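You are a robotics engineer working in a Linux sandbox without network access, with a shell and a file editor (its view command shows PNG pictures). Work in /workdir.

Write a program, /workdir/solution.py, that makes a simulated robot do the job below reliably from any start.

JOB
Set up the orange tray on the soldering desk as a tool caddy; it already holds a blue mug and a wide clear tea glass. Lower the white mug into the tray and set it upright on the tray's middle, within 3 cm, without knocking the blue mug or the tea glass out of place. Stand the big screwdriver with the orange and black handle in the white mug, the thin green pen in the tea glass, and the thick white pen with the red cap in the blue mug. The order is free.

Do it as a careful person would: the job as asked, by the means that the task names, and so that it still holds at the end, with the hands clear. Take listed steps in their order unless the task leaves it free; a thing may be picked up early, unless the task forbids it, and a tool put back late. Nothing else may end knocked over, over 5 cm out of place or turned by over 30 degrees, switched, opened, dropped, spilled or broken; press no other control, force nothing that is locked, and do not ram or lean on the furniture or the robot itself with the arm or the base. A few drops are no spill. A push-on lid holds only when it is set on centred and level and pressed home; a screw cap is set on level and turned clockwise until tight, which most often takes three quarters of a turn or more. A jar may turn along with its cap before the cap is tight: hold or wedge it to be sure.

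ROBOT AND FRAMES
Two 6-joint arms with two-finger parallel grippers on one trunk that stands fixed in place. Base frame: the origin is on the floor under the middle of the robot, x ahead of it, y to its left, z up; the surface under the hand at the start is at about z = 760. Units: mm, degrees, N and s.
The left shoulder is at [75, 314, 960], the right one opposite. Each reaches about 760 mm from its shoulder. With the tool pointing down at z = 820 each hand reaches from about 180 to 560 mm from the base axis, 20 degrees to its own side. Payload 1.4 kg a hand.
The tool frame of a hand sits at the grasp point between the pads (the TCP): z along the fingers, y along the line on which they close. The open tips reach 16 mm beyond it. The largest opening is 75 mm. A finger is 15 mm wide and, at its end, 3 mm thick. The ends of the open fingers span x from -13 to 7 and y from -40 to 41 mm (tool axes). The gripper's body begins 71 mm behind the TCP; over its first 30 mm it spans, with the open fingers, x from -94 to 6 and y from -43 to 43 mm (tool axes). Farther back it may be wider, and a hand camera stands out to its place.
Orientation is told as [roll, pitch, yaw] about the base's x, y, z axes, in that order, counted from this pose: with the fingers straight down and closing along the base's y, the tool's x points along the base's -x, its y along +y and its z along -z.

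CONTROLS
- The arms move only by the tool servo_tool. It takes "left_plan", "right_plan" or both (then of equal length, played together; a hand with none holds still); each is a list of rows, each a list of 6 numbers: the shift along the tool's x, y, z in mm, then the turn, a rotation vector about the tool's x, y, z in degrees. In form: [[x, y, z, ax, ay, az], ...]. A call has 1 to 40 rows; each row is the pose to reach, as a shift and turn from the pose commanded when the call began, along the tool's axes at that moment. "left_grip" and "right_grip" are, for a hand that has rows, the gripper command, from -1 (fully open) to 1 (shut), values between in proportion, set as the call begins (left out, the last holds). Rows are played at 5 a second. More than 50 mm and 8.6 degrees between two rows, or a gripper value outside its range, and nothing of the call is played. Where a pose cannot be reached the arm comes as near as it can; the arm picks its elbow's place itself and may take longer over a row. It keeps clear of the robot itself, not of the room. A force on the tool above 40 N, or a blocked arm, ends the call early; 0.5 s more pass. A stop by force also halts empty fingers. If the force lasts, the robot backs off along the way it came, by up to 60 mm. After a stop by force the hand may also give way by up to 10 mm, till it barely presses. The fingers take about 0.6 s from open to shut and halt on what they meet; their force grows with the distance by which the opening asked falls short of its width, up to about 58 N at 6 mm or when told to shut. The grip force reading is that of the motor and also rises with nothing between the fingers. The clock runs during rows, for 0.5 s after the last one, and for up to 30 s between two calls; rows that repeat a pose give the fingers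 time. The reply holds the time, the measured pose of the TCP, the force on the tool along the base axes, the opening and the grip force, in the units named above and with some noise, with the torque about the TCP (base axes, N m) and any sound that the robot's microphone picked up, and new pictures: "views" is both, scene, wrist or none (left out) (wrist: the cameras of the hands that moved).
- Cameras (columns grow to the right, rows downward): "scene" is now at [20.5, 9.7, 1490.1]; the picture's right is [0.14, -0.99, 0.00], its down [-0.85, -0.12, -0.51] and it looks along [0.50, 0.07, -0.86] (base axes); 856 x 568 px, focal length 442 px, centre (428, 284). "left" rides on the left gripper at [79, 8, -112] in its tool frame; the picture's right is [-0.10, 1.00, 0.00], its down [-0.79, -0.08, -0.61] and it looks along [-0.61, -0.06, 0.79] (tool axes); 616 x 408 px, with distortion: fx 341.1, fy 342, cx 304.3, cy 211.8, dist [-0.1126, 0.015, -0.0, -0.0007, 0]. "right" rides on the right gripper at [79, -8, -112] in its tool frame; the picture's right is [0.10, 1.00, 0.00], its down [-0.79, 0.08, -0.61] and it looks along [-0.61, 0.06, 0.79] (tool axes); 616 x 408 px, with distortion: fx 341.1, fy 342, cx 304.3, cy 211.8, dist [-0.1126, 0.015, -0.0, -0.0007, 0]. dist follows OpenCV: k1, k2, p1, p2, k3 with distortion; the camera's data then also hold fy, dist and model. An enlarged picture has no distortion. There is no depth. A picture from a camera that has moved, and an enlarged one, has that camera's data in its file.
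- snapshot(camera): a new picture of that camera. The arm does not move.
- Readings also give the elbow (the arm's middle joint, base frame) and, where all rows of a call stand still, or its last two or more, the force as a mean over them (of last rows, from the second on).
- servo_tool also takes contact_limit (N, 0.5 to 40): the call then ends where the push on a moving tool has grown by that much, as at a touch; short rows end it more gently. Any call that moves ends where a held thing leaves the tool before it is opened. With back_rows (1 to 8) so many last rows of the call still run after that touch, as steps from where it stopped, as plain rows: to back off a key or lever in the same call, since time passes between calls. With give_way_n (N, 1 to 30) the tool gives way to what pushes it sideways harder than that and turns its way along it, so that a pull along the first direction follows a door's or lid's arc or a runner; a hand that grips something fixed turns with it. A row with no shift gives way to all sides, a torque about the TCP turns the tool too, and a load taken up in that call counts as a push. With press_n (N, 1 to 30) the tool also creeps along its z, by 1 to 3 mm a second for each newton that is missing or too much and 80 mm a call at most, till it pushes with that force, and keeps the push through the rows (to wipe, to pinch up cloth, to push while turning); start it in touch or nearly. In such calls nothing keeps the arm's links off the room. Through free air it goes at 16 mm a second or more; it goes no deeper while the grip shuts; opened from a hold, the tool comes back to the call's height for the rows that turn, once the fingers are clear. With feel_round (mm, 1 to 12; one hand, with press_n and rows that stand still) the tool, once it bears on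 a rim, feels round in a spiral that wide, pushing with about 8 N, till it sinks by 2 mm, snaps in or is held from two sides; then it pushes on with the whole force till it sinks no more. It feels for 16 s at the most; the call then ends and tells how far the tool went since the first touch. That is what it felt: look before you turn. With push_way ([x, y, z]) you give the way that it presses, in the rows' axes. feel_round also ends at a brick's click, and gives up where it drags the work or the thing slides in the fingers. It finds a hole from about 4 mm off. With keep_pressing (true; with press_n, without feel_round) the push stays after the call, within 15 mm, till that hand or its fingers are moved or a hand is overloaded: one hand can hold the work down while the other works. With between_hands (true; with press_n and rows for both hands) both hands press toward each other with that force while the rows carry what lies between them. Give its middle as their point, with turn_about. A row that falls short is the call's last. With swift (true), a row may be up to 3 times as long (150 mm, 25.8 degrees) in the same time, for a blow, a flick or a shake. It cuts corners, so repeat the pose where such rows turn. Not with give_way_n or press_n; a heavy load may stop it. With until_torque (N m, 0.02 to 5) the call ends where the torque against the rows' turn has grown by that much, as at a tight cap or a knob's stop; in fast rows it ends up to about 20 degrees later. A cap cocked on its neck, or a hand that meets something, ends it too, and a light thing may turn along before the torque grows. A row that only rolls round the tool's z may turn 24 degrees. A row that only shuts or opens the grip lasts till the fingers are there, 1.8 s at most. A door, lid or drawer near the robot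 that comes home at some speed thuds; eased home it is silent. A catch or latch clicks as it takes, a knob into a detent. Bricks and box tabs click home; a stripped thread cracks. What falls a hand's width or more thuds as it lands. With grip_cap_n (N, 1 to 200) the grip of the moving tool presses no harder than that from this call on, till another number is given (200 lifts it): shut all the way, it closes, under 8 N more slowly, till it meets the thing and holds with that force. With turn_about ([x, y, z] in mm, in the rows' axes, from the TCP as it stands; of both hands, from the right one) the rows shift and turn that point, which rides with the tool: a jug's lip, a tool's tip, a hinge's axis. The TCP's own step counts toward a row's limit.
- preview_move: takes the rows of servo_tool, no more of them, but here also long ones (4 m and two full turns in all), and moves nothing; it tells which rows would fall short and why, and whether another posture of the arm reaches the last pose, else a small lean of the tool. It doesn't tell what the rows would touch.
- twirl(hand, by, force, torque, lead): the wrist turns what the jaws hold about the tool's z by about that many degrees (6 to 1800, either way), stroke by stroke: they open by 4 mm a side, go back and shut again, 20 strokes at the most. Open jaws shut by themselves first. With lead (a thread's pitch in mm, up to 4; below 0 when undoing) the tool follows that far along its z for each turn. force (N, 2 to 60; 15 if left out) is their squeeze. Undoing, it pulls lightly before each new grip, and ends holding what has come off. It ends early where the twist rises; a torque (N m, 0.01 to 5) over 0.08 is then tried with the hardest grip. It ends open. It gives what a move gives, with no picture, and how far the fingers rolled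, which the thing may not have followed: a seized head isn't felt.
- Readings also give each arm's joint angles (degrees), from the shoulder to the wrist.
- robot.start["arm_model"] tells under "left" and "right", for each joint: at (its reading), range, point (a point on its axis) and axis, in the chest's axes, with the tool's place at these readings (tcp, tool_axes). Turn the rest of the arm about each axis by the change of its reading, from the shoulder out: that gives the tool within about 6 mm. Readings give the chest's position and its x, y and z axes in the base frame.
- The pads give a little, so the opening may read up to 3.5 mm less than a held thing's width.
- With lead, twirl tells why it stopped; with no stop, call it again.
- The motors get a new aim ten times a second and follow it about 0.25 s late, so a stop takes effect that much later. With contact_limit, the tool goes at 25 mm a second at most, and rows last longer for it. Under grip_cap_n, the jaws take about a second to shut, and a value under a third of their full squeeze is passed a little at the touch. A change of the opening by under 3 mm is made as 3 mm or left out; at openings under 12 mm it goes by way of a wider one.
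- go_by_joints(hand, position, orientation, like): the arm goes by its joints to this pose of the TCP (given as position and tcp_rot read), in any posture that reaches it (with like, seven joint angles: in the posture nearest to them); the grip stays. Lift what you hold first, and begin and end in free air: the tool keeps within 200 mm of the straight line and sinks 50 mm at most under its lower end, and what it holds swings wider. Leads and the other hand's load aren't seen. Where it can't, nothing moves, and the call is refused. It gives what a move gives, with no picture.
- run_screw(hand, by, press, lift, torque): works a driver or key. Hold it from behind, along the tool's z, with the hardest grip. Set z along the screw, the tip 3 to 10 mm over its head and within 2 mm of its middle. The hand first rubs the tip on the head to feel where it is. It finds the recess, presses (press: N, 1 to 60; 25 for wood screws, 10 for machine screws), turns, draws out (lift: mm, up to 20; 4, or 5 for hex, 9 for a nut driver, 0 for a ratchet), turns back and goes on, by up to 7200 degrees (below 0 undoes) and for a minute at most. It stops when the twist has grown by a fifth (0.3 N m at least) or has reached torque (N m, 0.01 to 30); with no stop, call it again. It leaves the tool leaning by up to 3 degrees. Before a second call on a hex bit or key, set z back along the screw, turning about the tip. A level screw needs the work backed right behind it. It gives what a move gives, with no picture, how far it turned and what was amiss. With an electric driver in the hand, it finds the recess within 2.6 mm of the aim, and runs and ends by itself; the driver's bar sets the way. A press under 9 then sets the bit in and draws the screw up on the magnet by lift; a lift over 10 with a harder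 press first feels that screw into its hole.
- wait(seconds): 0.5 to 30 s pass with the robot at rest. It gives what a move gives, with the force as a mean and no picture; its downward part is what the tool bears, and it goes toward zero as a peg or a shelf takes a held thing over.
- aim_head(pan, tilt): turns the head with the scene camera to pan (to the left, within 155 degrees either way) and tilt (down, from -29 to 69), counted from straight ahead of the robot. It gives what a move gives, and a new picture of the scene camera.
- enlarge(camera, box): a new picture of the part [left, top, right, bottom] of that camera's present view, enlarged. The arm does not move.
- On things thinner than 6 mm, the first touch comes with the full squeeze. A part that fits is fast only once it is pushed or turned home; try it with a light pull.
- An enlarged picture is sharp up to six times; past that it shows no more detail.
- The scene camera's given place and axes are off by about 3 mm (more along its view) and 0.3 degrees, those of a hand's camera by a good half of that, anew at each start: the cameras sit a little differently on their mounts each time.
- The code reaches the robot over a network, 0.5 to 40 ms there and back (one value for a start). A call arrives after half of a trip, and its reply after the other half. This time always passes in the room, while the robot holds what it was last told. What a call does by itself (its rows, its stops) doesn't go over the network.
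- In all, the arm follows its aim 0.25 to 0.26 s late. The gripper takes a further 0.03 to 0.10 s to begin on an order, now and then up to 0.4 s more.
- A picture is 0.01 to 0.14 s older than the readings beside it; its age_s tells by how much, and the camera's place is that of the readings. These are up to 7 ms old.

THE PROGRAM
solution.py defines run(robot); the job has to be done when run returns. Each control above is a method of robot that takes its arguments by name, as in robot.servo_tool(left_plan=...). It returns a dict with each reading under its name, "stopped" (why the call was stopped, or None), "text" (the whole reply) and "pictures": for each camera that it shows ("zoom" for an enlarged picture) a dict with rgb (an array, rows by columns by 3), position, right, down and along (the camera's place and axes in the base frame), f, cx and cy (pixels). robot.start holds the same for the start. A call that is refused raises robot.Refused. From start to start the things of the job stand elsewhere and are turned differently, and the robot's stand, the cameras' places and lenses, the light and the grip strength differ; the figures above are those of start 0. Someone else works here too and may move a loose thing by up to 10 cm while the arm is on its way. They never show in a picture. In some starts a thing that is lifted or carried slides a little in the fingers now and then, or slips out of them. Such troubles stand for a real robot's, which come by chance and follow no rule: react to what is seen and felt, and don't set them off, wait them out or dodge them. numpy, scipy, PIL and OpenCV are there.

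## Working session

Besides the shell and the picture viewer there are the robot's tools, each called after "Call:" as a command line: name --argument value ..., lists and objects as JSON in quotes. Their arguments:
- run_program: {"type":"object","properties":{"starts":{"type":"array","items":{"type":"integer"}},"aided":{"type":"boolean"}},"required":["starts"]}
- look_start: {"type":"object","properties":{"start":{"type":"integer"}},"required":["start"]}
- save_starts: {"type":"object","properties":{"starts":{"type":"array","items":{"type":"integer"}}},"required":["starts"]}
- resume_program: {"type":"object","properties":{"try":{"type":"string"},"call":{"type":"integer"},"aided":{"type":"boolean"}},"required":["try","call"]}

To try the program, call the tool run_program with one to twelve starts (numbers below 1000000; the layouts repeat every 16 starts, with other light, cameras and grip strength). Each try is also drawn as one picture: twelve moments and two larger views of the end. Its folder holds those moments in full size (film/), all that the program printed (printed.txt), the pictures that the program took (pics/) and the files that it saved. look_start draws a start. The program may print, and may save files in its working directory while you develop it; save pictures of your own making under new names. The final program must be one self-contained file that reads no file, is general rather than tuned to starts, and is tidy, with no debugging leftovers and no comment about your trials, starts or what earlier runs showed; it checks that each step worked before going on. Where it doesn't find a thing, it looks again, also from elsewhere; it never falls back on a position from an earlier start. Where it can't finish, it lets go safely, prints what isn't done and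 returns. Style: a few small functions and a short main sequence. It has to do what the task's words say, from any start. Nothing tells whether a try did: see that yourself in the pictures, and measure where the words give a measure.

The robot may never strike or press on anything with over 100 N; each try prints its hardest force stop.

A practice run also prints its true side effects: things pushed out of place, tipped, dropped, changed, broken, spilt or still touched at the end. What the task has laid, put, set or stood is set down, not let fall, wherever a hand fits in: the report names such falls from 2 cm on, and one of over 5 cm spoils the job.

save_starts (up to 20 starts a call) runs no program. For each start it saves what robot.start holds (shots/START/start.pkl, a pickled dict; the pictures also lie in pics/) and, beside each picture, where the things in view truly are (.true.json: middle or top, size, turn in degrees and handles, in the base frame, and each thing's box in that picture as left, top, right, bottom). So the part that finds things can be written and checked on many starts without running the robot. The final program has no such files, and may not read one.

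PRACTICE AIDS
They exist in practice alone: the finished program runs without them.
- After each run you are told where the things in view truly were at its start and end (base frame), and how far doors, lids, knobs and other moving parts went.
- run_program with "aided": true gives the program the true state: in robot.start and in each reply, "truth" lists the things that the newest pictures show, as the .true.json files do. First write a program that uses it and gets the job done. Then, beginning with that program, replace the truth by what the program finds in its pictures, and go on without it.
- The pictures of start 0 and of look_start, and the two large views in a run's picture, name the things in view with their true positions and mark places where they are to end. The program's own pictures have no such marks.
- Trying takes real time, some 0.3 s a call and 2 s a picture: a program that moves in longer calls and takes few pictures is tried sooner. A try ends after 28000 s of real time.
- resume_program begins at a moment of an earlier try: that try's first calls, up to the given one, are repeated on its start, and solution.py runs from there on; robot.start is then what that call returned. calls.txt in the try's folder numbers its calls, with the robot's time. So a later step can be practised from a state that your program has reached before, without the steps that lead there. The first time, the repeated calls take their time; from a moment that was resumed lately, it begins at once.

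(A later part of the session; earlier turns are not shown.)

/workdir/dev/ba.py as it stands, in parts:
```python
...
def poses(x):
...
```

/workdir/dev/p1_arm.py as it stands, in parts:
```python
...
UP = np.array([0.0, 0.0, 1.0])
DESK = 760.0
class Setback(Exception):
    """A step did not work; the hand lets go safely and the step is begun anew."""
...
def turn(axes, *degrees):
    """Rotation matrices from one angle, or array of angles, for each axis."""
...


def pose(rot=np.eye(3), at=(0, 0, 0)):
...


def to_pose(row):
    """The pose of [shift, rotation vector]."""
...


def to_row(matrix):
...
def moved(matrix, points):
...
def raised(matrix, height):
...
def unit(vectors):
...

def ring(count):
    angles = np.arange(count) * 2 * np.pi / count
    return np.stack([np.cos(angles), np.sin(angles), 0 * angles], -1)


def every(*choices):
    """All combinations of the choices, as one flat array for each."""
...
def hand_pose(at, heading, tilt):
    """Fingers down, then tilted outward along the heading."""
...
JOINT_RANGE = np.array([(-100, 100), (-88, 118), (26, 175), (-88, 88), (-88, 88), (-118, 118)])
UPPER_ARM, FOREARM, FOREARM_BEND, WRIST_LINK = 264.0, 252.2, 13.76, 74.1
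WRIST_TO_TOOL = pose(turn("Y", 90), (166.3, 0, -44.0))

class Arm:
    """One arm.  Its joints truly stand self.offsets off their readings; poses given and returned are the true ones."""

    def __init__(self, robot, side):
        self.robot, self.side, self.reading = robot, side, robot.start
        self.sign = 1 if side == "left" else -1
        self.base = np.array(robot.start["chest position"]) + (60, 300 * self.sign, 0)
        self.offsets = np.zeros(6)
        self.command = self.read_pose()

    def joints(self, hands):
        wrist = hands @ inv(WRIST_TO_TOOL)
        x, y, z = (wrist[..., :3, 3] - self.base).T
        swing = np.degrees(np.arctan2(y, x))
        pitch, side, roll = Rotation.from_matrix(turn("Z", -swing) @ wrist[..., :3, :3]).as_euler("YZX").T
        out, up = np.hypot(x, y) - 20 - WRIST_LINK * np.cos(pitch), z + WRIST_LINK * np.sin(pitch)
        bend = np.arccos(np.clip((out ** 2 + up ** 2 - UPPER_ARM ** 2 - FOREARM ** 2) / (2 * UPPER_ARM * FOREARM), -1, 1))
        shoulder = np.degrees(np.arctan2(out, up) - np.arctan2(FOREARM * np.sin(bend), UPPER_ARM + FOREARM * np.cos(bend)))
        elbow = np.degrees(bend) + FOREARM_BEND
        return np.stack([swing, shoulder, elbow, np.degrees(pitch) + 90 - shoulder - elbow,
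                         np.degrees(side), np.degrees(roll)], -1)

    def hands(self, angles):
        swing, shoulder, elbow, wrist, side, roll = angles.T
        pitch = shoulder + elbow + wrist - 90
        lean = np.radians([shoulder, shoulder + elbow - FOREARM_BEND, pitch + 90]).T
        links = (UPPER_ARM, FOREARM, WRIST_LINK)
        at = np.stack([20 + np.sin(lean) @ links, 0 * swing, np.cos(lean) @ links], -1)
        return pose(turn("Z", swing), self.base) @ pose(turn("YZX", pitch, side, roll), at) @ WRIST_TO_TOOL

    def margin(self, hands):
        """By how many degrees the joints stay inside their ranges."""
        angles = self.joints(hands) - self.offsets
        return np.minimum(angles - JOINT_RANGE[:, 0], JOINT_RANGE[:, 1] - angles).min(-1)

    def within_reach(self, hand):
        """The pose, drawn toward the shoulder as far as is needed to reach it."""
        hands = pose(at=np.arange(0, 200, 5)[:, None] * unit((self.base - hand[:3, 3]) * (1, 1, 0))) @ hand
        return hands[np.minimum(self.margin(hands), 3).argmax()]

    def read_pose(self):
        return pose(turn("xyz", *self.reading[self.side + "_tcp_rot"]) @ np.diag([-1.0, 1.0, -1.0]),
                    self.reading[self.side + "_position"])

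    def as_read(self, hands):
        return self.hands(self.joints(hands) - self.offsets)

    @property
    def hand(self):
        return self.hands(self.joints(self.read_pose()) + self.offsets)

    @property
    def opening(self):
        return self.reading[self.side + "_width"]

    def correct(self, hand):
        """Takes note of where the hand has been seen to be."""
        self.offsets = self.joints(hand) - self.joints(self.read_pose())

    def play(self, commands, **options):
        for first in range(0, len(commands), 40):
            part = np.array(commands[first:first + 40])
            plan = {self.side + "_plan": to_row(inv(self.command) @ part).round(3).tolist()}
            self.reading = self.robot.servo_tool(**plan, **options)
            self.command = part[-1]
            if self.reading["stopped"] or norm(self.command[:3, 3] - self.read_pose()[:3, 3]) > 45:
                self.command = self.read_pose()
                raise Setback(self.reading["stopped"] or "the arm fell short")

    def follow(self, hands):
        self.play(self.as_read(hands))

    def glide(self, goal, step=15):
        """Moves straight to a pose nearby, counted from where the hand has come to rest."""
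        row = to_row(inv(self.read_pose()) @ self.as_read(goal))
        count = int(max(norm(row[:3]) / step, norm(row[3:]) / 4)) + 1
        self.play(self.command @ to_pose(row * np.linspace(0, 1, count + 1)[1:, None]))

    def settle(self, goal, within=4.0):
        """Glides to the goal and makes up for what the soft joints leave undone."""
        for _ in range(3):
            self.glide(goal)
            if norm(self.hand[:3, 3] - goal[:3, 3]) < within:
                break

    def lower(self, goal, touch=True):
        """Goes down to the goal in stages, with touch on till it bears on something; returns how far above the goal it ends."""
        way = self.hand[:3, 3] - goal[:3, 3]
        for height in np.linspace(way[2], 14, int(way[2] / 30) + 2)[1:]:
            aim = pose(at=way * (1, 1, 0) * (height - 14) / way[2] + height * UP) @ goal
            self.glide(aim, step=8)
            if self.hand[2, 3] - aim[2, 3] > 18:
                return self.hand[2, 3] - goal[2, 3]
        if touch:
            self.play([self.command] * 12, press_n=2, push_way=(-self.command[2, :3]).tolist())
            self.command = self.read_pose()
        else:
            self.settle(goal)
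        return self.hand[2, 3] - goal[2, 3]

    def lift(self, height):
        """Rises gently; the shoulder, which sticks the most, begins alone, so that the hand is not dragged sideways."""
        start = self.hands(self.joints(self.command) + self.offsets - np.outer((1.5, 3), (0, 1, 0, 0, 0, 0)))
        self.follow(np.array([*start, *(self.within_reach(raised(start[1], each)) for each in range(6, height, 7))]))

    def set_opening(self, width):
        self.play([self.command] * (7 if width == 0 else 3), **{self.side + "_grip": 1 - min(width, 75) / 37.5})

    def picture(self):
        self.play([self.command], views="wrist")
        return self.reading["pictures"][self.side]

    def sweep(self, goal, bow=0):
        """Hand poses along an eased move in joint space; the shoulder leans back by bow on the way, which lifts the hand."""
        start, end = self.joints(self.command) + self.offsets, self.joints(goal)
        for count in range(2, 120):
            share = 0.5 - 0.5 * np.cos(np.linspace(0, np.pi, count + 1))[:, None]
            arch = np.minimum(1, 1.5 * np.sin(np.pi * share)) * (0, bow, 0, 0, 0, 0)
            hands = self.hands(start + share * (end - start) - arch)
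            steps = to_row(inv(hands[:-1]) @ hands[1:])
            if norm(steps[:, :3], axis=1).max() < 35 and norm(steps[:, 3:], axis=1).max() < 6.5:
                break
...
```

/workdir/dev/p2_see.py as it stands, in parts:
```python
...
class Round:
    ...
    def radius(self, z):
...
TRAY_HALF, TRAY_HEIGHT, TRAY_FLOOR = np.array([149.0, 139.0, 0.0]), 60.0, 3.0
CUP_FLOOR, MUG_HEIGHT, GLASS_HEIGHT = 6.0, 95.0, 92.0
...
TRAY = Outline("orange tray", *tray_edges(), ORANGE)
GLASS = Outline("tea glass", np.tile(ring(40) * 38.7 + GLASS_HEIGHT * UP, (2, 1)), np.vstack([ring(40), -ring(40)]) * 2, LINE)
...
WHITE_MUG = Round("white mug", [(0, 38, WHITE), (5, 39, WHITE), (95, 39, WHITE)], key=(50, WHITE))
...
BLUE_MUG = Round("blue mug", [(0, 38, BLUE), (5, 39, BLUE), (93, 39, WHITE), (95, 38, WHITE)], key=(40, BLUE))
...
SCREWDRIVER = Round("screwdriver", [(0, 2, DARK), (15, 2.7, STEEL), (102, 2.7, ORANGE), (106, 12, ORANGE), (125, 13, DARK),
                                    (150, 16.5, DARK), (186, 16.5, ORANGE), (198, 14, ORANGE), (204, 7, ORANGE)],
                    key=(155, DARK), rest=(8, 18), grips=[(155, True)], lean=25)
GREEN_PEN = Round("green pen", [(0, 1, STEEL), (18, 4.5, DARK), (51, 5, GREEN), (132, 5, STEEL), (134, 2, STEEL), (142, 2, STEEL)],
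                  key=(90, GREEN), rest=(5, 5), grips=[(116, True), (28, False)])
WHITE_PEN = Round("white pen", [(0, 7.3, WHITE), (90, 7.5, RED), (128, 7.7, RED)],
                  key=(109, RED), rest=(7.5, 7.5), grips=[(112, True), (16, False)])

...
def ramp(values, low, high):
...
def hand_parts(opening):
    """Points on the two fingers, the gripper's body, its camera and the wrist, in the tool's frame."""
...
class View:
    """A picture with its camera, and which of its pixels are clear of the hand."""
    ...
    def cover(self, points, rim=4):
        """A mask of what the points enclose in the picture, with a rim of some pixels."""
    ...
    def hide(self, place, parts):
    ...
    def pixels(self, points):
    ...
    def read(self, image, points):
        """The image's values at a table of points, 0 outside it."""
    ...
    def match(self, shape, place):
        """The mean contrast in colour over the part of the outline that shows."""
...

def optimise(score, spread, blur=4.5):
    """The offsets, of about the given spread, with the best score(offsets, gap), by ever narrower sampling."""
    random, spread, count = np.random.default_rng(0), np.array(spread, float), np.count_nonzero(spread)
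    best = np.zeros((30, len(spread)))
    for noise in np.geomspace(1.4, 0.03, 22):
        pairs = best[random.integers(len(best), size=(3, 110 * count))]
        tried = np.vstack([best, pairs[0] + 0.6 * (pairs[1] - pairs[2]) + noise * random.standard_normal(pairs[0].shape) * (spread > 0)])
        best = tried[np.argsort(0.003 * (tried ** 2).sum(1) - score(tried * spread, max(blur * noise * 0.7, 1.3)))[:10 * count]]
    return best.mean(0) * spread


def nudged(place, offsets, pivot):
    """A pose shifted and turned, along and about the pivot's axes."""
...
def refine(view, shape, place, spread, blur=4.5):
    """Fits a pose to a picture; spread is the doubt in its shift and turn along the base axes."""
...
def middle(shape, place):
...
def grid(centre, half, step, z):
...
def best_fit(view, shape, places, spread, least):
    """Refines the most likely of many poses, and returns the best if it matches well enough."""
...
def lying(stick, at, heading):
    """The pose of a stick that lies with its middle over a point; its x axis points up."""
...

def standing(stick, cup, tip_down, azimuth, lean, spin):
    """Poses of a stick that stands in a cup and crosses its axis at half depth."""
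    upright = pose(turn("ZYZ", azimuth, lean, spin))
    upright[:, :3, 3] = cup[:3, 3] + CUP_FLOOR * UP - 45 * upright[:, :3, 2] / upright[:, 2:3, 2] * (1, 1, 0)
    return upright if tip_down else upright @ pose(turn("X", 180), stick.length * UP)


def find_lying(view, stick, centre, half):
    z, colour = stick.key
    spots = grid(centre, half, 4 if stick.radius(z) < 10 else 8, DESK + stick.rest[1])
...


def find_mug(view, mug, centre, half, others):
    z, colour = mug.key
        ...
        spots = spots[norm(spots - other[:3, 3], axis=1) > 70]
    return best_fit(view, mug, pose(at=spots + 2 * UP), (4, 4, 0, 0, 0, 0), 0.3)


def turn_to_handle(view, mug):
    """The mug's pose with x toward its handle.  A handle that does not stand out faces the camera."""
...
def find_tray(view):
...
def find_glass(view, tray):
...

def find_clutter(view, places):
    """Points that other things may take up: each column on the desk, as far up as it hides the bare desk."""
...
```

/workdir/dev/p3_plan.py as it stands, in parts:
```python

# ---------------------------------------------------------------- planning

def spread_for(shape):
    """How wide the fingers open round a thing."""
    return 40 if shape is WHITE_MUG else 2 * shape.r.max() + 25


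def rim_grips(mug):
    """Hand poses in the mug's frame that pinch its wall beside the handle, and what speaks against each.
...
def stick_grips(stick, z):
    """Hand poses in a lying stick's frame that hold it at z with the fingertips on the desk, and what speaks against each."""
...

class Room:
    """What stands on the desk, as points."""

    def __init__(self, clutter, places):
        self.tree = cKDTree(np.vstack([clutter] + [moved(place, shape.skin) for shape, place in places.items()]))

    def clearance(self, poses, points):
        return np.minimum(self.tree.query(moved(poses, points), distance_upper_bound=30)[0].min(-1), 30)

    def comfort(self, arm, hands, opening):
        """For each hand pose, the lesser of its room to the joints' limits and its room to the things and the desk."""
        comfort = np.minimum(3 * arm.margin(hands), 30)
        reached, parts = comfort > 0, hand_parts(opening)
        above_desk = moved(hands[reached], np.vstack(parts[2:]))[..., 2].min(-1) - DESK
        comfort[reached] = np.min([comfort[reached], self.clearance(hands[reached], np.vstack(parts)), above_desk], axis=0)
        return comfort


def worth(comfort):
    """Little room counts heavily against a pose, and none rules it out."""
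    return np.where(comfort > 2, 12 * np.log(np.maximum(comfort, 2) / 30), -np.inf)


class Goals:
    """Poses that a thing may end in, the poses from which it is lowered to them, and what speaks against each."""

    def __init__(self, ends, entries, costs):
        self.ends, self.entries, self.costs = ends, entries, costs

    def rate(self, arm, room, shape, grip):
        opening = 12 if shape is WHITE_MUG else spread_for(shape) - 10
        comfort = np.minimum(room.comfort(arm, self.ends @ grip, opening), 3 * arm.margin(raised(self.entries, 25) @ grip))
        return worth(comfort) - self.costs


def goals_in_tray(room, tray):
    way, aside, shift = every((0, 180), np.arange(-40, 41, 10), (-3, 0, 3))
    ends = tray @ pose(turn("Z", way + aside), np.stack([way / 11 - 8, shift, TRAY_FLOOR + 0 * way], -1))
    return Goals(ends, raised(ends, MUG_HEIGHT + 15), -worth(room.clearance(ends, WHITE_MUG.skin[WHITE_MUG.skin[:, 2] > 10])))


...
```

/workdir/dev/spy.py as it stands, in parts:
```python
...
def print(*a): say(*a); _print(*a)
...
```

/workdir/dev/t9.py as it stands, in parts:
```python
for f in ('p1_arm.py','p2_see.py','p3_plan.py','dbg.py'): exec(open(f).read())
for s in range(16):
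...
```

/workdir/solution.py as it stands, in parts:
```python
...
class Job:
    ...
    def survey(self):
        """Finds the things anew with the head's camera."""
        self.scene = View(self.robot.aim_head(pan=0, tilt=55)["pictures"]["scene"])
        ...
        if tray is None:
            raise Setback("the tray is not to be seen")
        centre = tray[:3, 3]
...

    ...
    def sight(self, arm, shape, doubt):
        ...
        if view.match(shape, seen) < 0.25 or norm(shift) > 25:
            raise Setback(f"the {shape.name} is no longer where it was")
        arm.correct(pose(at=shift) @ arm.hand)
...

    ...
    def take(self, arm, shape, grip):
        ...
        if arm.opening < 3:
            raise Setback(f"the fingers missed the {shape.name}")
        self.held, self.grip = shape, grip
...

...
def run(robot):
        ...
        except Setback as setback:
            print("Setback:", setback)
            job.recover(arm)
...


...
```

```bash
cd /workdir/dev; mkdir -p old; cp p?_*.py spy.py old/; python - <<'E'
import re
s=open('p1_arm.py').read()
i=s.index('class Arm:')
s=s[:i]+'''class Arm:
    """One arm.  Poses given and returned are true ones: the joints stand self.offsets off their readings,
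    and at its present work the hand stands a further self.shift off."""

    def __init__(self, robot, side):
        self.robot, self.side, self.reading = robot, side, robot.start
        self.sign = 1 if side == "left" else -1
        self.base = np.array(robot.start["chest position"]) + (60, 300 * self.sign, 0)
        self.offsets, self.shift = np.zeros(6), np.zeros(3)
        self.command = self.read_pose()

    def joints(self, hands):
        wrist = hands @ inv(WRIST_TO_TOOL)
        x, y, z = (wrist[..., :3, 3] - self.base).T
        swing = np.degrees(np.arctan2(y, x))
        pitch, side, roll = Rotation.from_matrix(turn("Z", -swing) @ wrist[..., :3, :3]).as_euler("YZX").T
        out, up = np.hypot(x, y) - 20 - WRIST_LINK * np.cos(pitch), z + WRIST_LINK * np.sin(pitch)
        bend = np.arccos(np.clip((out ** 2 + up ** 2 - UPPER_ARM ** 2 - FOREARM ** 2) / (2 * UPPER_ARM * FOREARM), -1, 1))
        shoulder = np.degrees(np.arctan2(out, up) - np.arctan2(FOREARM * np.sin(bend), UPPER_ARM + FOREARM * np.cos(bend)))
        elbow = np.degrees(bend) + FOREARM_BEND
        return np.stack([swing, shoulder, elbow, np.degrees(pitch) + 90 - shoulder - elbow,
                         np.degrees(side), np.degrees(roll)], -1)

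    def hands(self, angles):
        swing, shoulder, elbow, wrist, side, roll = angles.T
        pitch = shoulder + elbow + wrist - 90
        lean = np.radians([shoulder, shoulder + elbow - FOREARM_BEND, pitch + 90]).T
        links = (UPPER_ARM, FOREARM, WRIST_LINK)
        at = np.stack([20 + np.sin(lean) @ links, 0 * swing, np.cos(lean) @ links], -1)
        return pose(turn("Z", swing), self.base) @ pose(turn("YZX", pitch, side, roll), at) @ WRIST_TO_TOOL

    def angles_for(self, hands):
        """The joints' readings with which the hand truly stands at these poses."""
        return self.joints(pose(at=-self.shift) @ hands) - self.offsets

    def hands_at(self, angles):
        return pose(at=self.shift) @ self.hands(angles + self.offsets)

    def margin(self, hands):
        """By how many degrees the joints stay inside their ranges.  The elbow's last degrees give little reach, and count less."""
        angles = self.angles_for(hands)
        return np.minimum((angles - JOINT_RANGE[:, 0]) * (1, 1, 0.4, 1, 1, 1), JOINT_RANGE[:, 1] - angles).min(-1)

    def within_reach(self, hand):
        """The pose, drawn toward the shoulder as far as is needed to reach it."""
        hands = pose(at=np.arange(0, 200, 3)[:, None] * unit((self.base - hand[:3, 3]) * (1, 1, 0))) @ hand
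        return hands[np.minimum(self.margin(hands), 1).argmax()]

    def read_pose(self):
        return pose(turn("xyz", *self.reading[self.side + "_tcp_rot"]) @ np.diag([-1.0, 1.0, -1.0]),
                    self.reading[self.side + "_position"])

    @property
    def hand(self):
        return self.hands_at(self.joints(self.read_pose()))

    @property
    def opening(self):
        return self.reading[self.side + "_width"]

    def play(self, commands, **options):
        for first in range(0, len(commands), 40):
            part = np.array(commands[first:first + 40])
            plan = {self.side + "_plan": to_row(inv(self.command) @ part).round(3).tolist()}
            self.reading = self.robot.servo_tool(**plan, **options)
            self.command = self.read_pose() if self.reading["stopped"] or "press_n" in options else part[-1]
            if self.reading["stopped"] or norm(self.command[:3, 3] - self.read_pose()[:3, 3]) > 70:
                raise Setback(self.reading["stopped"] or "the arm fell short")

    def steps_to(self, goal, step=12):
        """Commands that lead straight to a pose nearby, counted from where the hand has come to rest."""
        row = to_row(inv(self.read_pose()) @ self.hands(self.angles_for(goal)))
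        count = int(max(norm(row[:3]) / step, norm(row[3:]) / 4)) + 1
        return list(self.command @ to_pose(row * np.linspace(0, 1, count + 1)[1:, None]))

    def settle(self, goal, **options):
        """Glides to the goal and makes up for what the soft joints leave undone; the height matters least."""
        for _ in range(3):
            self.play(self.steps_to(goal), **options)
            if norm((self.hand - goal)[:3, 3] * (1, 1, 0.4)) < 4:
                break

    def lower(self, goal, way=UP):
        """Creeps down a line through the goal till the hand bears on something; returns how far above the goal it ends."""
        height = (self.hand - goal)[2, 3]
        for _ in range(6):
            steps = self.steps_to(pose(at=height * way / way[2]) @ goal)
            steps += steps[-1:] * int(np.clip(height / 4, 8, 16))
            self.play(steps, press_n=2, push_way=(-way @ self.command[:3, :3]).tolist())
            before, height = height, (self.hand - goal)[2, 3]
            if before - height < 5 or height < -25:
                break
        return height

    def lift(self, height):
        """Rises gently; the shoulder, which sticks the most, begins alone, so that the hand is not dragged sideways."""
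        start = self.hands_at(self.joints(self.command) - np.outer((1.5, 3), (0, 1, 0, 0, 0, 0)))
        way = [*start, *(self.within_reach(raised(start[1], each)) for each in np.arange(6, height, 7))]
        self.play(self.hands(self.angles_for(np.array(way))))

    def set_opening(self, width):
        self.play([self.command] * (7 if width == 0 else 3), **{self.side + "_grip": 1 - min(width, 75) / 37.5})

    def sweep(self, goal, bow):
        """The joints' readings along an eased move; the shoulder leans back by bow on the way, which lifts the hand."""
        start, end = self.joints(self.command), self.angles_for(goal)
        for count in range(4, 120, 2):
            share = 0.5 - 0.5 * np.cos(np.linspace(0, np.pi, count + 1))[:, None]
            angles = start + share * (end - start) - np.minimum(1, 1.5 * np.sin(np.pi * share)) * (0, bow, 0, 0, 0, 0)
            steps = to_row(inv(self.hands(angles[:-1])) @ self.hands(angles[1:]))
            if norm(steps[:, :3], axis=1).max() < 35 and norm(steps[:, 3:], axis=1).max() < 6.5:
                break
        return angles[1:]
'''
open('p1_arm.py','w').write(s)

s=open('p2_see.py').read()
s=s.replace('''grips=[(116, True), (28, False)])''','''grips=[(115, True), (31, False)])''').replace('''grips=[(112, True), (16, False)])''','''grips=[(112, True), (17, False)])
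CUPS = {WHITE_PEN: BLUE_MUG, GREEN_PEN: GLASS, SCREWDRIVER: WHITE_MUG}''')
s=s.replace('''    @property
    def eye(self):''','''    def hide_wall(self, mug):
        """Leaves of a mug only its mouth to be looked through."""
        mouth = ring(24) * 37 + MUG_HEIGHT * UP
        self.clear *= 1 - self.cover(moved(mug, BLUE_MUG.skin), 0) + self.cover(moved(mug, mouth), 0) > 0.5

    @property
    def eye(self):''')
s=s.replace('def optimise(score, spread, blur=4.5):','def optimise(score, spread, blur=4.5, caution=0.003):').replace('np.argsort(0.003 * (tried','np.argsort(caution * (tried')
i,j=s.index('def standing('),s.index('def find_lying(')
s=s[:i]+'''def standing(stick, foot, way, tip_down, spin=0):
    """Poses of a stick that rises from its foot along a way."""
    x, y, z = np.moveaxis(way, -1, 0)
    upright = pose(turn("ZYZ", np.degrees(np.arctan2(y, x)), np.degrees(np.arctan2(np.hypot(x, y), z)), spin), foot)
    return upright if tip_down else upright @ pose(turn("X", 180), stick.length * UP)


def find_standing(view, stick, cup):
    feet = np.vstack([ring(14) * 28, ring(6) * 14])[:, None] + CUP_FLOOR * UP
    rim = ring(32) * (36 - stick.radius(100)) + MUG_HEIGHT * UP
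    places = np.vstack([standing(stick, feet + cup[:3, 3], rim - feet, tip_down) for _, tip_down in stick.grips])
    return best_fit(view, stick, places.reshape(-1, 4, 4), (2, 2, 2, 3, 3, 0), 0.38)


'''+s[j:]
i=s.index('def find_clutter(')
s=s[:i]+'''def find_front(view):
    """The x of the desk's front edge."""
    spots = grid((500, 0), (300, 400), 5, DESK)
    bare = (view.read(view.maps[BARE], spots) > 0.5).mean(1)
    return spots[(bare > 0.6 * bare.max()).argmax(), 0, 0]


def find_clutter(view, places, front):
    """Points that other things may take up: each column on the desk, as far up as it hides the bare desk."""
    bare = cv2.morphologyEx(view.maps[BARE], cv2.MORPH_CLOSE, np.ones((3, 3)))
    known = np.max([bare] + [view.cover(moved(place, shape.skin), 3) for shape, place in places.items()], axis=0)
    columns = grid((front + 280, 0), (255, 750), 8, DESK).reshape(-1, 1, 3) + np.arange(0, 116, 8)[:, None] * UP
    taken = np.cumprod(view.read(1 - known, columns) > 0.5, axis=1) > 0
    return columns[:, 1:][taken[:, 1:]]
'''
open('p2_see.py','w').write(s)

s=open('p3_plan.py').read()
i=s.index('class Room:')
s=s[:i]+'''class Room:
    """What stands on the desk, as points."""

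    def __init__(self, clutter, places):
        self.tree = cKDTree(np.vstack([clutter] + [moved(place, shape.skin) for shape, place in places.items()]))

    def clearance(self, poses, points):
        return np.minimum(self.tree.query(moved(poses, points), distance_upper_bound=30)[0].min(-1), 30)

    def round_hand(self, hands, opening):
        """The room between the hand and the things, and between all of it but the fingers and the desk."""
        parts = hand_parts(opening)
        return np.minimum(self.clearance(hands, np.vstack(parts)), moved(hands, np.vstack(parts[2:]))[..., 2].min(-1) - DESK)


def worth(room):
    """Little room counts heavily against a pose, and none rules it out."""
    return np.where(room > 2, 12 * np.log(np.clip(room, 2, 30) / 30), -np.inf)


def awkwardness(hands):
    """A hand that lies flat sags and hangs low, and one that is seen from behind hides what it holds."""
    tilt = np.degrees(np.arccos(np.clip(-hands[:, 2, 2], -1, 1)))
    side_on = np.abs((unit(HEAD - hands[:, :3, 3]) * hands[:, :3, 1]).sum(1))
    return np.maximum(tilt - 55, 0) / 2.5 + 25 * ramp(tilt, 25, 45) * np.maximum(0.45 - side_on, 0)


class Goals:
    """Poses that a thing may end in, the poses from which it is lowered to them, and what speaks against each."""

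    def __init__(self, shape, ends, entries, costs):
        self.ends, self.entries, self.costs = ends, entries, costs
        self.opening = 12 if shape is WHITE_MUG else spread_for(shape) - 10

    def rate(self, arm, room, grip, least=-80):
        hands = self.ends @ grip
        margin = np.minimum(arm.margin(hands), arm.margin(raised(self.entries, 25) @ grip))
        merits = worth(4 * margin) - awkwardness(hands) - self.costs
        hopeful = merits > least
        merits[hopeful] += worth(room.round_hand(hands[hopeful], self.opening))
        return np.where(hopeful, merits, -np.inf)


def goals_in_tray(room, tray):
    way, aside, shift = every((0, 180), np.arange(-40, 41, 10), (-3, 0, 3))
    ends = tray @ pose(turn("Z", way + aside), np.stack([way / 11 - 8, shift, TRAY_FLOOR + 0 * way], -1))
    clearance = room.clearance(ends, WHITE_MUG.skin[WHITE_MUG.skin[:, 2] > 10])
    return Goals(WHITE_MUG, ends, raised(ends, MUG_HEIGHT + 15), -worth(clearance))


def goals_in_cup(arm, stick, cup, tip_down):
    """The stick leans a little, so that it has not far to go when it is let go."""
    aside, lean, spin = every(np.arange(-60, 61, 15), np.arange(5, stick.lean + 1, 5), np.arange(0, 360, 15))
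    way = turn("ZY", heading_of(cup[:3, 3] - arm.base) + aside, lean)[:, :, 2]
    foot = cup[:3, 3] + CUP_FLOOR * UP - 50 * way / way[:, 2:] * (1, 1, 0)
    ends, mouth = standing(stick, foot, way, tip_down, spin), cup[:3, 3] + (MUG_HEIGHT + 28) * UP
    return Goals(stick, ends, pose(at=mouth - foot) @ ends, np.abs(stick.lean - 5 - lean) / 4)


def goals_on_desk(arm, room, stick, front):
    """Free places well on the desk where a stick lies across the arm's reach, the way it is best taken up."""
    reach, swing, across = every((380, 410, 440, 470, 500), np.arange(-30, 51, 8), (-110, -90, -70, 70, 90, 110))
    ends = lying(stick, arm.base + turn("Z", swing)[:, :, 0] * reach[:, None], swing + across)
    clearance = np.minimum(room.clearance(ends, stick.skin[::5]), moved(ends, stick.skin)[..., 0].min(1) - front - 35)
    return Goals(stick, ends, raised(ends, 45), -worth(clearance - 15) + reach / 20)


def choose_grip(arm, room, shape, place, grips, costs, goals):
    """The merit of the best grip that suits both where the thing is and where it goes, and that grip."""
    hands = place @ grips
    merits = worth(4 * arm.margin(raised(hands, 15))) + worth(room.round_hand(hands, spread_for(shape))) - costs
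    best = (-100, None)
    for i in np.argsort(-merits):
        if merits[i] > best[0]:
            merit = merits[i] + goals.rate(arm, room, grips[i], best[0] - merits[i]).max()
            best = max(best, (merit, grips[i]), key=lambda each: each[0])
    return best


def plan_mug(arm, desk):
    """The grip on the white mug and its goals."""
    room, place = desk.room(WHITE_MUG), desk.places[WHITE_MUG]
    goals = goals_in_tray(room, desk.places[TRAY])
    return choose_grip(arm, room, WHITE_MUG, place, *rim_grips(place), goals)[1], goals


def plan_stick(arm, desk, stick):
    """The grip on a stick and its goals: in its cup or, where it lies too awkwardly for that, first elsewhere on the desk."""
    room, place, plans = desk.room(stick), desk.places[stick], []
    for z, tip_down in stick.grips:
        goals = goals_in_cup(arm, stick, desk.places[CUPS[stick]], tip_down)
        plans.append((*choose_grip(arm, room, stick, place, *stick_grips(stick, z), goals), goals))
    merit, grip, goals = max(plans, key=lambda plan: plan[0])
    if merit < (-100 if stick in desk.laid_anew else -35):
        desk.laid_anew.add(stick)
        goals = goals_on_desk(arm, room, stick, desk.front)
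        merit, grip = choose_grip(arm, room, stick, place, *stick_grips(stick, stick.key[0]), goals)
    return grip, goals
'''
s=s.replace('''# ---------------------------------------------------------------- planning

''','''# ---------------------------------------------------------------- planning

HEAD = np.array([20.0, 0.0, 1490.0])


''')
open('p3_plan.py','w').write(s)
s=open('p1_arm.py').read()
s=s.replace('''def ring(count):''','''def heading_of(vector):
    return np.degrees(np.arctan2(vector[1], vector[0]))


def ring(count):''')
open('p1_arm.py','w').write(s)
E
cat > p4_job.py <<'E'


# ---------------------------------------------------------------- the job

class Desk:
    """Where the things are."""

    def __init__(self, robot):
        self.robot, self.scene, self.front = robot, None, 0
        self.places, self.clutter, self.laid_anew = {}, np.zeros((0, 3)), set()

    def room(self, without):
        return Room(self.clutter, {shape: place for shape, place in self.places.items() if shape is not without})

    def zoom(self, centre, half):
        u, v = self.scene.pixels(np.array([centre]))[0]
        size = half * self.scene.picture["f"] / norm(centre - self.scene.eye)
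        rows, columns = self.scene.clear.shape
        box = np.clip([u - 1.5 * size, v - size, u + 1.5 * size, v + size], 0, (columns, rows) * 2)
        return View(self.robot.enlarge(camera="scene", box=box.astype(int).tolist())["pictures"]["zoom"])

    def locate(self, shape, view, centre):
        """Where a picture shows a thing, in its cup or round a point; None if it does not."""
        cups = {cup: self.places[cup] for cup in CUPS.values() if cup in self.places and cup is not shape}
        if shape is GLASS:
            return find_glass(view, self.places[TRAY])
        if shape not in CUPS:
            return find_mug(view, shape, centre, (170, 210), cups.values())
        for mug in cups.keys() - {GLASS}:
            view.hide_wall(cups[mug])
        place = find_standing(view, shape, cups[CUPS[shape]]) if CUPS[shape] in cups else None
        return find_lying(view, shape, centre, (210, 230)) if place is None else place

    def look_for(self, shape, looks):
        for view, centre in looks:
            if (place := self.locate(shape, view, centre)) is not None:
                self.places[shape] = place
                return

    def survey(self):
        """Finds the things anew with the head's camera."""
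        for pan in (0, 35, -35):
            self.scene = View(self.robot.aim_head(pan=pan, tilt=55)["pictures"]["scene"])
            if (tray := find_tray(self.scene)) is not None:
                break
        else:
            raise Setback("the tray is not to be seen")
        spots = tray[:3, 3] + np.outer((0, -340, 330), (0, 1, 0))
        near, right, left = [(self.zoom(spot + 25 * UP, half), spot) for spot, half in zip(spots, (190, 215, 215))]
        self.places = {TRAY: refine(near[0], TRAY, tray, (3, 3, 0, 0, 0, 1))}
        for shape in (GLASS, BLUE_MUG, WHITE_MUG, *CUPS):
            self.look_for(shape, (near, right, left) if shape in CUPS else (near, left, right))
        self.front = find_front(self.scene)
        self.clutter = find_clutter(self.scene, self.places, self.front)

    def is_done(self, shape):
        if shape not in self.places:
            return False
        if shape is WHITE_MUG:
            return norm((self.places[shape] - self.places[TRAY])[:2, 3]) < 21
        return abs(self.places[shape][2, 2]) > 0.5


class Worker(Arm):
    """An arm with its camera, and the thing that it holds; self.grip is the hand's pose in that thing's frame."""

    def __init__(self, robot, side, desk):
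        super().__init__(robot, side)
        self.desk, self.held, self.grip, self.parked = desk, None, None, False

    def view(self):
        self.play([self.command], views="wrist")
        view = View(self.reading["pictures"][self.side])
        view.camera = self.hand @ inv(self.read_pose()) @ view.camera
        return view.hide(self.hand, hand_parts(self.opening)[:3])

    def look_at(self, spot, tilt):
        outward = unit((spot - self.base) * (1, 1, 0))
        self.travel(self.within_reach(hand_pose(spot - 130 * outward + 270 * UP, heading_of(outward), tilt)))
        return self.view()

    def calibrate(self):
        """Learns once where the hand truly is, from how its camera sees the tray and the cups."""
        if self.offsets.any():
            return
        marks = {shape: place for shape, place in self.desk.places.items() if shape in (TRAY, GLASS, BLUE_MUG)}
        view, hand = self.look_at(marks[TRAY][:3, 3], 22), self.hand
        rows = optimise(lambda rows, gap: sum(view.score(shape, nudged(place, rows, hand), gap) for shape, place in marks.items()),
                        (8, 8, 8, 2.5, 2.5, 2.5), blur=14)
        if np.mean([view.match(shape, nudged(place, rows, hand)) for shape, place in marks.items()]) < 0.2:
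            raise Setback(f"the {self.side} hand's camera does not make out the tray")
        self.offsets = self.joints(hand @ inv(to_pose(rows))) - self.joints(hand)

    def sight(self, shape, grip, doubt):
        """Finds a thing with the hand's camera.  It stands where it was surveyed, so a small shift is the hand's error."""
        view, place = self.view(), self.desk.places[shape]
        seen = refine(view, shape, place, (doubt, doubt, doubt, 0, 0, doubt / 2 * (shape in CUPS)), blur=2 * doubt)
        expected, found = ((each @ grip)[:3, 3] - view.eye for each in (place, seen))
        shift = expected - found * expected[2] / found[2]
        if view.match(shape, seen) < 0.22 or norm(shift) > 25:
            raise Setback(f"the {shape.name} is no longer where it was")
        self.shift += shift
        self.desk.places[shape] = pose(at=expected - found) @ seen

    def check_hold(self):
        """Finds, with the hand's camera and the head's, how the thing sits in the fingers and where the hand is.
        Returns by how many millimetres the thing has moved in the fingers."""
        shape, hand, place = self.held, self.hand, self.hand @ inv(self.grip)
        wrist, scene = self.view(), self.desk.zoom(middle(shape, place), 130).hide(hand, hand_parts(self.opening))

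        def score(rows, gap):
            places = nudged(place, rows[:, :6], hand)
            return wrist.score(shape, places, gap) + scene.score(shape, pose(at=rows[:, 6:]) @ places, 1.5 * gap)

        fits = np.array([optimise(score, (slid, 1, slid / 2, 1.5, 1.5 * slid, 1.5, 5, 5, 4), 7, 0.012) for slid in (2.5, 10)])
        rows = fits[(score(fits, 2.0) - (0, 0.15)).argmax()]
        seen = nudged(place, rows[:6], hand)
        self.grip, self.shift = inv(seen) @ hand, self.shift + rows[6:]
        return norm(moved(seen, shape.skin) - moved(place, shape.skin), axis=1).max()

    def travel(self, goal):
        """Goes by the arch that keeps clearest of everything, and what is held over the desk."""
        self.parked, self.shift = False, np.zeros(3)
        room, points = self.desk.room(self.held), np.vstack(hand_parts(self.opening))
        if self.held:
            points = np.vstack([points, moved(inv(self.grip), self.held.skin[::3])])

        def cost(angles):
            path = self.hands_at(angles)
            clear = np.min([room.clearance(path, points), moved(path, points)[..., 2].min(1) - DESK, 30 * self.margin(path)], axis=0)
            over_edge = np.maximum(self.desk.front + 40 - path[:, 0, 3], 0) * bool(self.held)
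            return ((30 - clear) ** 2).sum() + over_edge.sum() + path[:, 2, 3].max()

        self.play(self.hands(min((self.sweep(goal, bow) for bow in range(0, 36, 4)), key=cost)))

    def touch_down(self, stick, grip):
        """Brings the open fingers down on the desk on both sides of a stick; returns the grip that they will have."""
        for _ in range(3):
            above = self.lower(self.desk.places[stick] @ grip)
            if abs(above) > 20:
                raise Setback(f"the fingers do not reach the desk beside the {stick.name}")
            self.shift -= above * UP
            self.sight(stick, grip, 3)
            _, aside, along = (inv(self.desk.places[stick]) @ self.hand - grip)[:3, 3]
            if abs(aside) < 7 and abs(along) < 6:
                return pose(at=along * UP) @ grip
            self.lift(30)
        raise Setback(f"the fingers do not come to stand round the {stick.name}")

    def take(self, shape, grip):
        is_mug, places = shape is WHITE_MUG, self.desk.places
        self.set_opening(spread_for(shape))
        over = pose((places[shape] @ grip)[:3, :3], middle(shape, places[shape])) @ pose(at=(15, 0, -155 if is_mug else -105))
        self.travel(self.within_reach(over))
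        self.sight(shape, grip, 7)
        self.settle(self.within_reach(raised(places[shape] @ grip, 80 if is_mug else 45)))
        self.sight(shape, grip, 3)
        if is_mug:
            self.settle(raised(places[shape] @ grip, 62))
            self.settle(places[shape] @ grip, contact_limit=9)
        else:
            grip = self.touch_down(shape, grip)
        self.set_opening(0)
        if self.opening < 3:
            raise Setback(f"the fingers missed the {shape.name}")
        self.held, self.grip = shape, grip
        self.lift(115 if is_mug else 55)
        if self.check_hold() > 25:
            raise Setback(f"the {shape.name} has slid in the fingers")

    def put(self, goals):
        room = self.desk.room(self.held)
        for _ in range(4):
            merits = goals.rate(self, room, self.grip)
            if merits.max() == -np.inf:
                break
            entry, end = goals.entries[merits.argmax()], goals.ends[merits.argmax()]
            self.travel(raised(entry, 25) @ self.grip)
            if self.check_hold() > 15:
                continue
            self.settle(entry @ self.grip)
            above = self.lower(end @ self.grip, unit((entry - end)[:3, 3]))
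            if above < 22:
                self.desk.places[self.held] = end
                return self.let_go()
            self.lift((entry - end)[2, 3] - above)
        raise Setback(f"the {self.held.name} does not go down into its place")

    def let_go(self):
        self.held = None
        self.set_opening(self.opening + 14)
        self.lift(85)

    def clear_away(self):
        """Sets down what the hand still holds where it came from, and takes the arm out of the way."""
        if self.held and self.opening > 3:
            self.lift(DESK + 120 - moved(self.hand @ inv(self.grip), self.held.skin)[:, 2].min())
            self.travel(raised(self.desk.places[self.held], 60) @ self.grip)
            self.lower(self.desk.places[self.held] @ self.grip)
            self.let_go()
        if not self.parked:
            self.held = None
            if self.hand[2, 3] < DESK + 180:
                self.lift(DESK + 180 - self.hand[2, 3])
            self.travel(hand_pose((200, 560 * self.sign, 960), 50 * self.sign, 0))
            self.parked = True


def nearest(arms, spot):
    return min(arms, key=lambda arm: norm(arm.base - spot))


def take_stock(desk, arms):
    for arm in arms:
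        arm.clear_away()
    desk.survey()


def search(desk, arms, shape):
    """Looks for a thing that the head's camera has missed with the hands' cameras, from above the tray and beside it."""
    for aside in (-40, 40, -300, 300, -550, 550):
        if shape not in desk.places:
            spot = desk.places[TRAY][:3, 3] + (0, aside, 0)
            arm = arms[aside < 0]
            arm.calibrate()
            arm.set_opening(75)
            desk.look_for(shape, [(arm.look_at(spot, 8), spot)])
            arm.clear_away()
    if shape not in desk.places:
        raise Setback(f"the {shape.name} is nowhere to be seen")


def bring(desk, arms, shape):
    """Takes a thing toward its place; returns whether it is found to be there already."""
    for each in (shape, CUPS.get(shape, shape)):
        search(desk, arms, each)
    if desk.is_done(shape):
        return True
    arm = nearest(arms, middle(shape, desk.places[shape]))
    arm.calibrate()
    grip, goals = plan_stick(arm, desk, shape) if shape in CUPS else plan_mug(arm, desk)
    if grip is None:
        raise Setback(f"no grip on the {shape.name} can be reached")
    arm.take(shape, grip)
    arm.put(goals)


def attempt(robot, step, *arguments):
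    try:
        return step(*arguments) or step is take_stock
    except (Setback, robot.Refused) as setback:
        print("Setback:", setback)


def run(robot):
    desk = Desk(robot)
    arms = [Worker(robot, side, desk) for side in ("left", "right")]
    tries = dict.fromkeys((WHITE_MUG, *CUPS), 5)
    while any(attempt(robot, take_stock, desk, arms) for _ in range(3)):
        shape = next((shape for shape in tries if tries[shape] > 0 and not desk.is_done(shape)), None)
        if shape is None:
            break
        tries[shape] = 0 if attempt(robot, bring, desk, arms, shape) else tries[shape] - 1
    print("Not in place:", ", ".join(shape.name for shape in tries if not desk.is_done(shape)) or "nothing")
E
python - <<'E'
s=open('/workdir/dev/p2_see.py').read()
s=s.replace('''    return best_fit(view, mug, pose(at=spots + 2 * UP), (4, 4, 0, 0, 0, 0), 0.3)''','''    place = best_fit(view, mug, pose(at=spots + 2 * UP), (4, 4, 0, 0, 0, 0), 0.33)
    return turn_to_handle(view, place) if mug is WHITE_MUG and place is not None else place''')
open('/workdir/dev/p2_see.py','w').write(s)
E
cat t9.py | head -40; ls ../shots/0 ../shots/0/pics; ls ../runs/003_start0 | head
```

```text
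for f in ('p1_arm.py','p2_see.py','p3_plan.py','dbg.py'): exec(open(f).read())
for s in range(16):
    st=pickle.load(open(f'../shots/{s}/start.pkl','rb')); t0=time.time()
    class R: start=st
    L,Rr=Arm(R,'left'),Arm(R,'right')
    TT=json.load(open(f'../shots/{s}/pics/000_scene.true.json'))['things']; T={}
    for t in TT: T.setdefault(t['name'],t)
    c=np.array(T['dispatch tray']['top'])-(0,0,3)
    P={TRAY:pose(at=c),BLUE_MUG:pose(at=c+(0,97,3)),GLASS:pose(at=c+(9,-99,3))}
    m=[t for t in TT if t['name']=='mug' and t['centre'][2]<809]
    if m: P[WHITE_MUG]=pose(at=np.array(m[0]['centre'])*(1,1,0)+(-18,0,760))
    for sh,n in ((SCREWDRIVER,'cross screwdriver'),(GREEN_PEN,'pen'),(WHITE_PEN,'flux pen')):
        if n in T: P[sh]=lying(sh,T[n]['centre'],T[n]['yaw']+(0 if sh is WHITE_PEN else 180))
    cl=np.stack(every(c[0]+np.arange(230,300,8),c[1]-np.arange(300,620,8),np.arange(760,870,8)),-1)
    room=lambda sh: Room(cl,{k:v for k,v in P.items() if k is not sh})
    def show(arm,sh,rm,res,goals):
        if res[1] is None: return 'NONE'
        h=P[sh]@res[1]; k=goals.rate(arm,rm,sh,res[1]).argmax(); e=goals.ends[k]@res[1]
        return f'{res[0]:.0f} pick{rm.comfort(arm,h[None],spread_for(sh))[0]:.0f}/{np.degrees(np.arccos(-h[2,2])):.0f} put{rm.comfort(arm,e[None],spread_for(sh)-10)[0]:.0f}/{np.degrees(np.arccos(-e[2,2])):.0f} c{goals.costs[k]:.0f}'
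    out=[str(s)]
    if m:
        rm=room(WHITE_MUG); g=goals_in_tray(rm,P[TRAY]); out.append('mug '+show(L,WHITE_MUG,rm,choose_grip(L,rm,WHITE_MUG,P[WHITE_MUG],*rim_grips(),g),g))
    P[WHITE_MUG]=pose(at=c+(-8,0,3))
    for sh,cup in ((WHITE_PEN,BLUE_MUG),(GREEN_PEN,GLASS),(SCREWDRIVER,WHITE_MUG)):
        if sh not in P: out.append('?'); continue
        rm=room(sh); o=[]
        for z,td in sh.grips:
            g=goals_in_cup(sh,P[cup],td); o.append(show(Rr,sh,rm,choose_grip(Rr,rm,sh,P[sh],*stick_grips(sh,z),g),g))
        out.append(sh.name[:3]+' '+' , '.join(o))
    print(' | '.join(out),round(time.time()-t0),flush=True)
../shots/0:
pics
start.pkl

../shots/0/pics:
000_left.json
000_left.png
000_left.true.json
000_right.json
000_right.png
000_right.true.json
000_scene.json
000_scene.png
000_scene.true.json
ba.pkl
calls.txt
film
film.png
log.pkl
pics
printed.txt
solution.py
```

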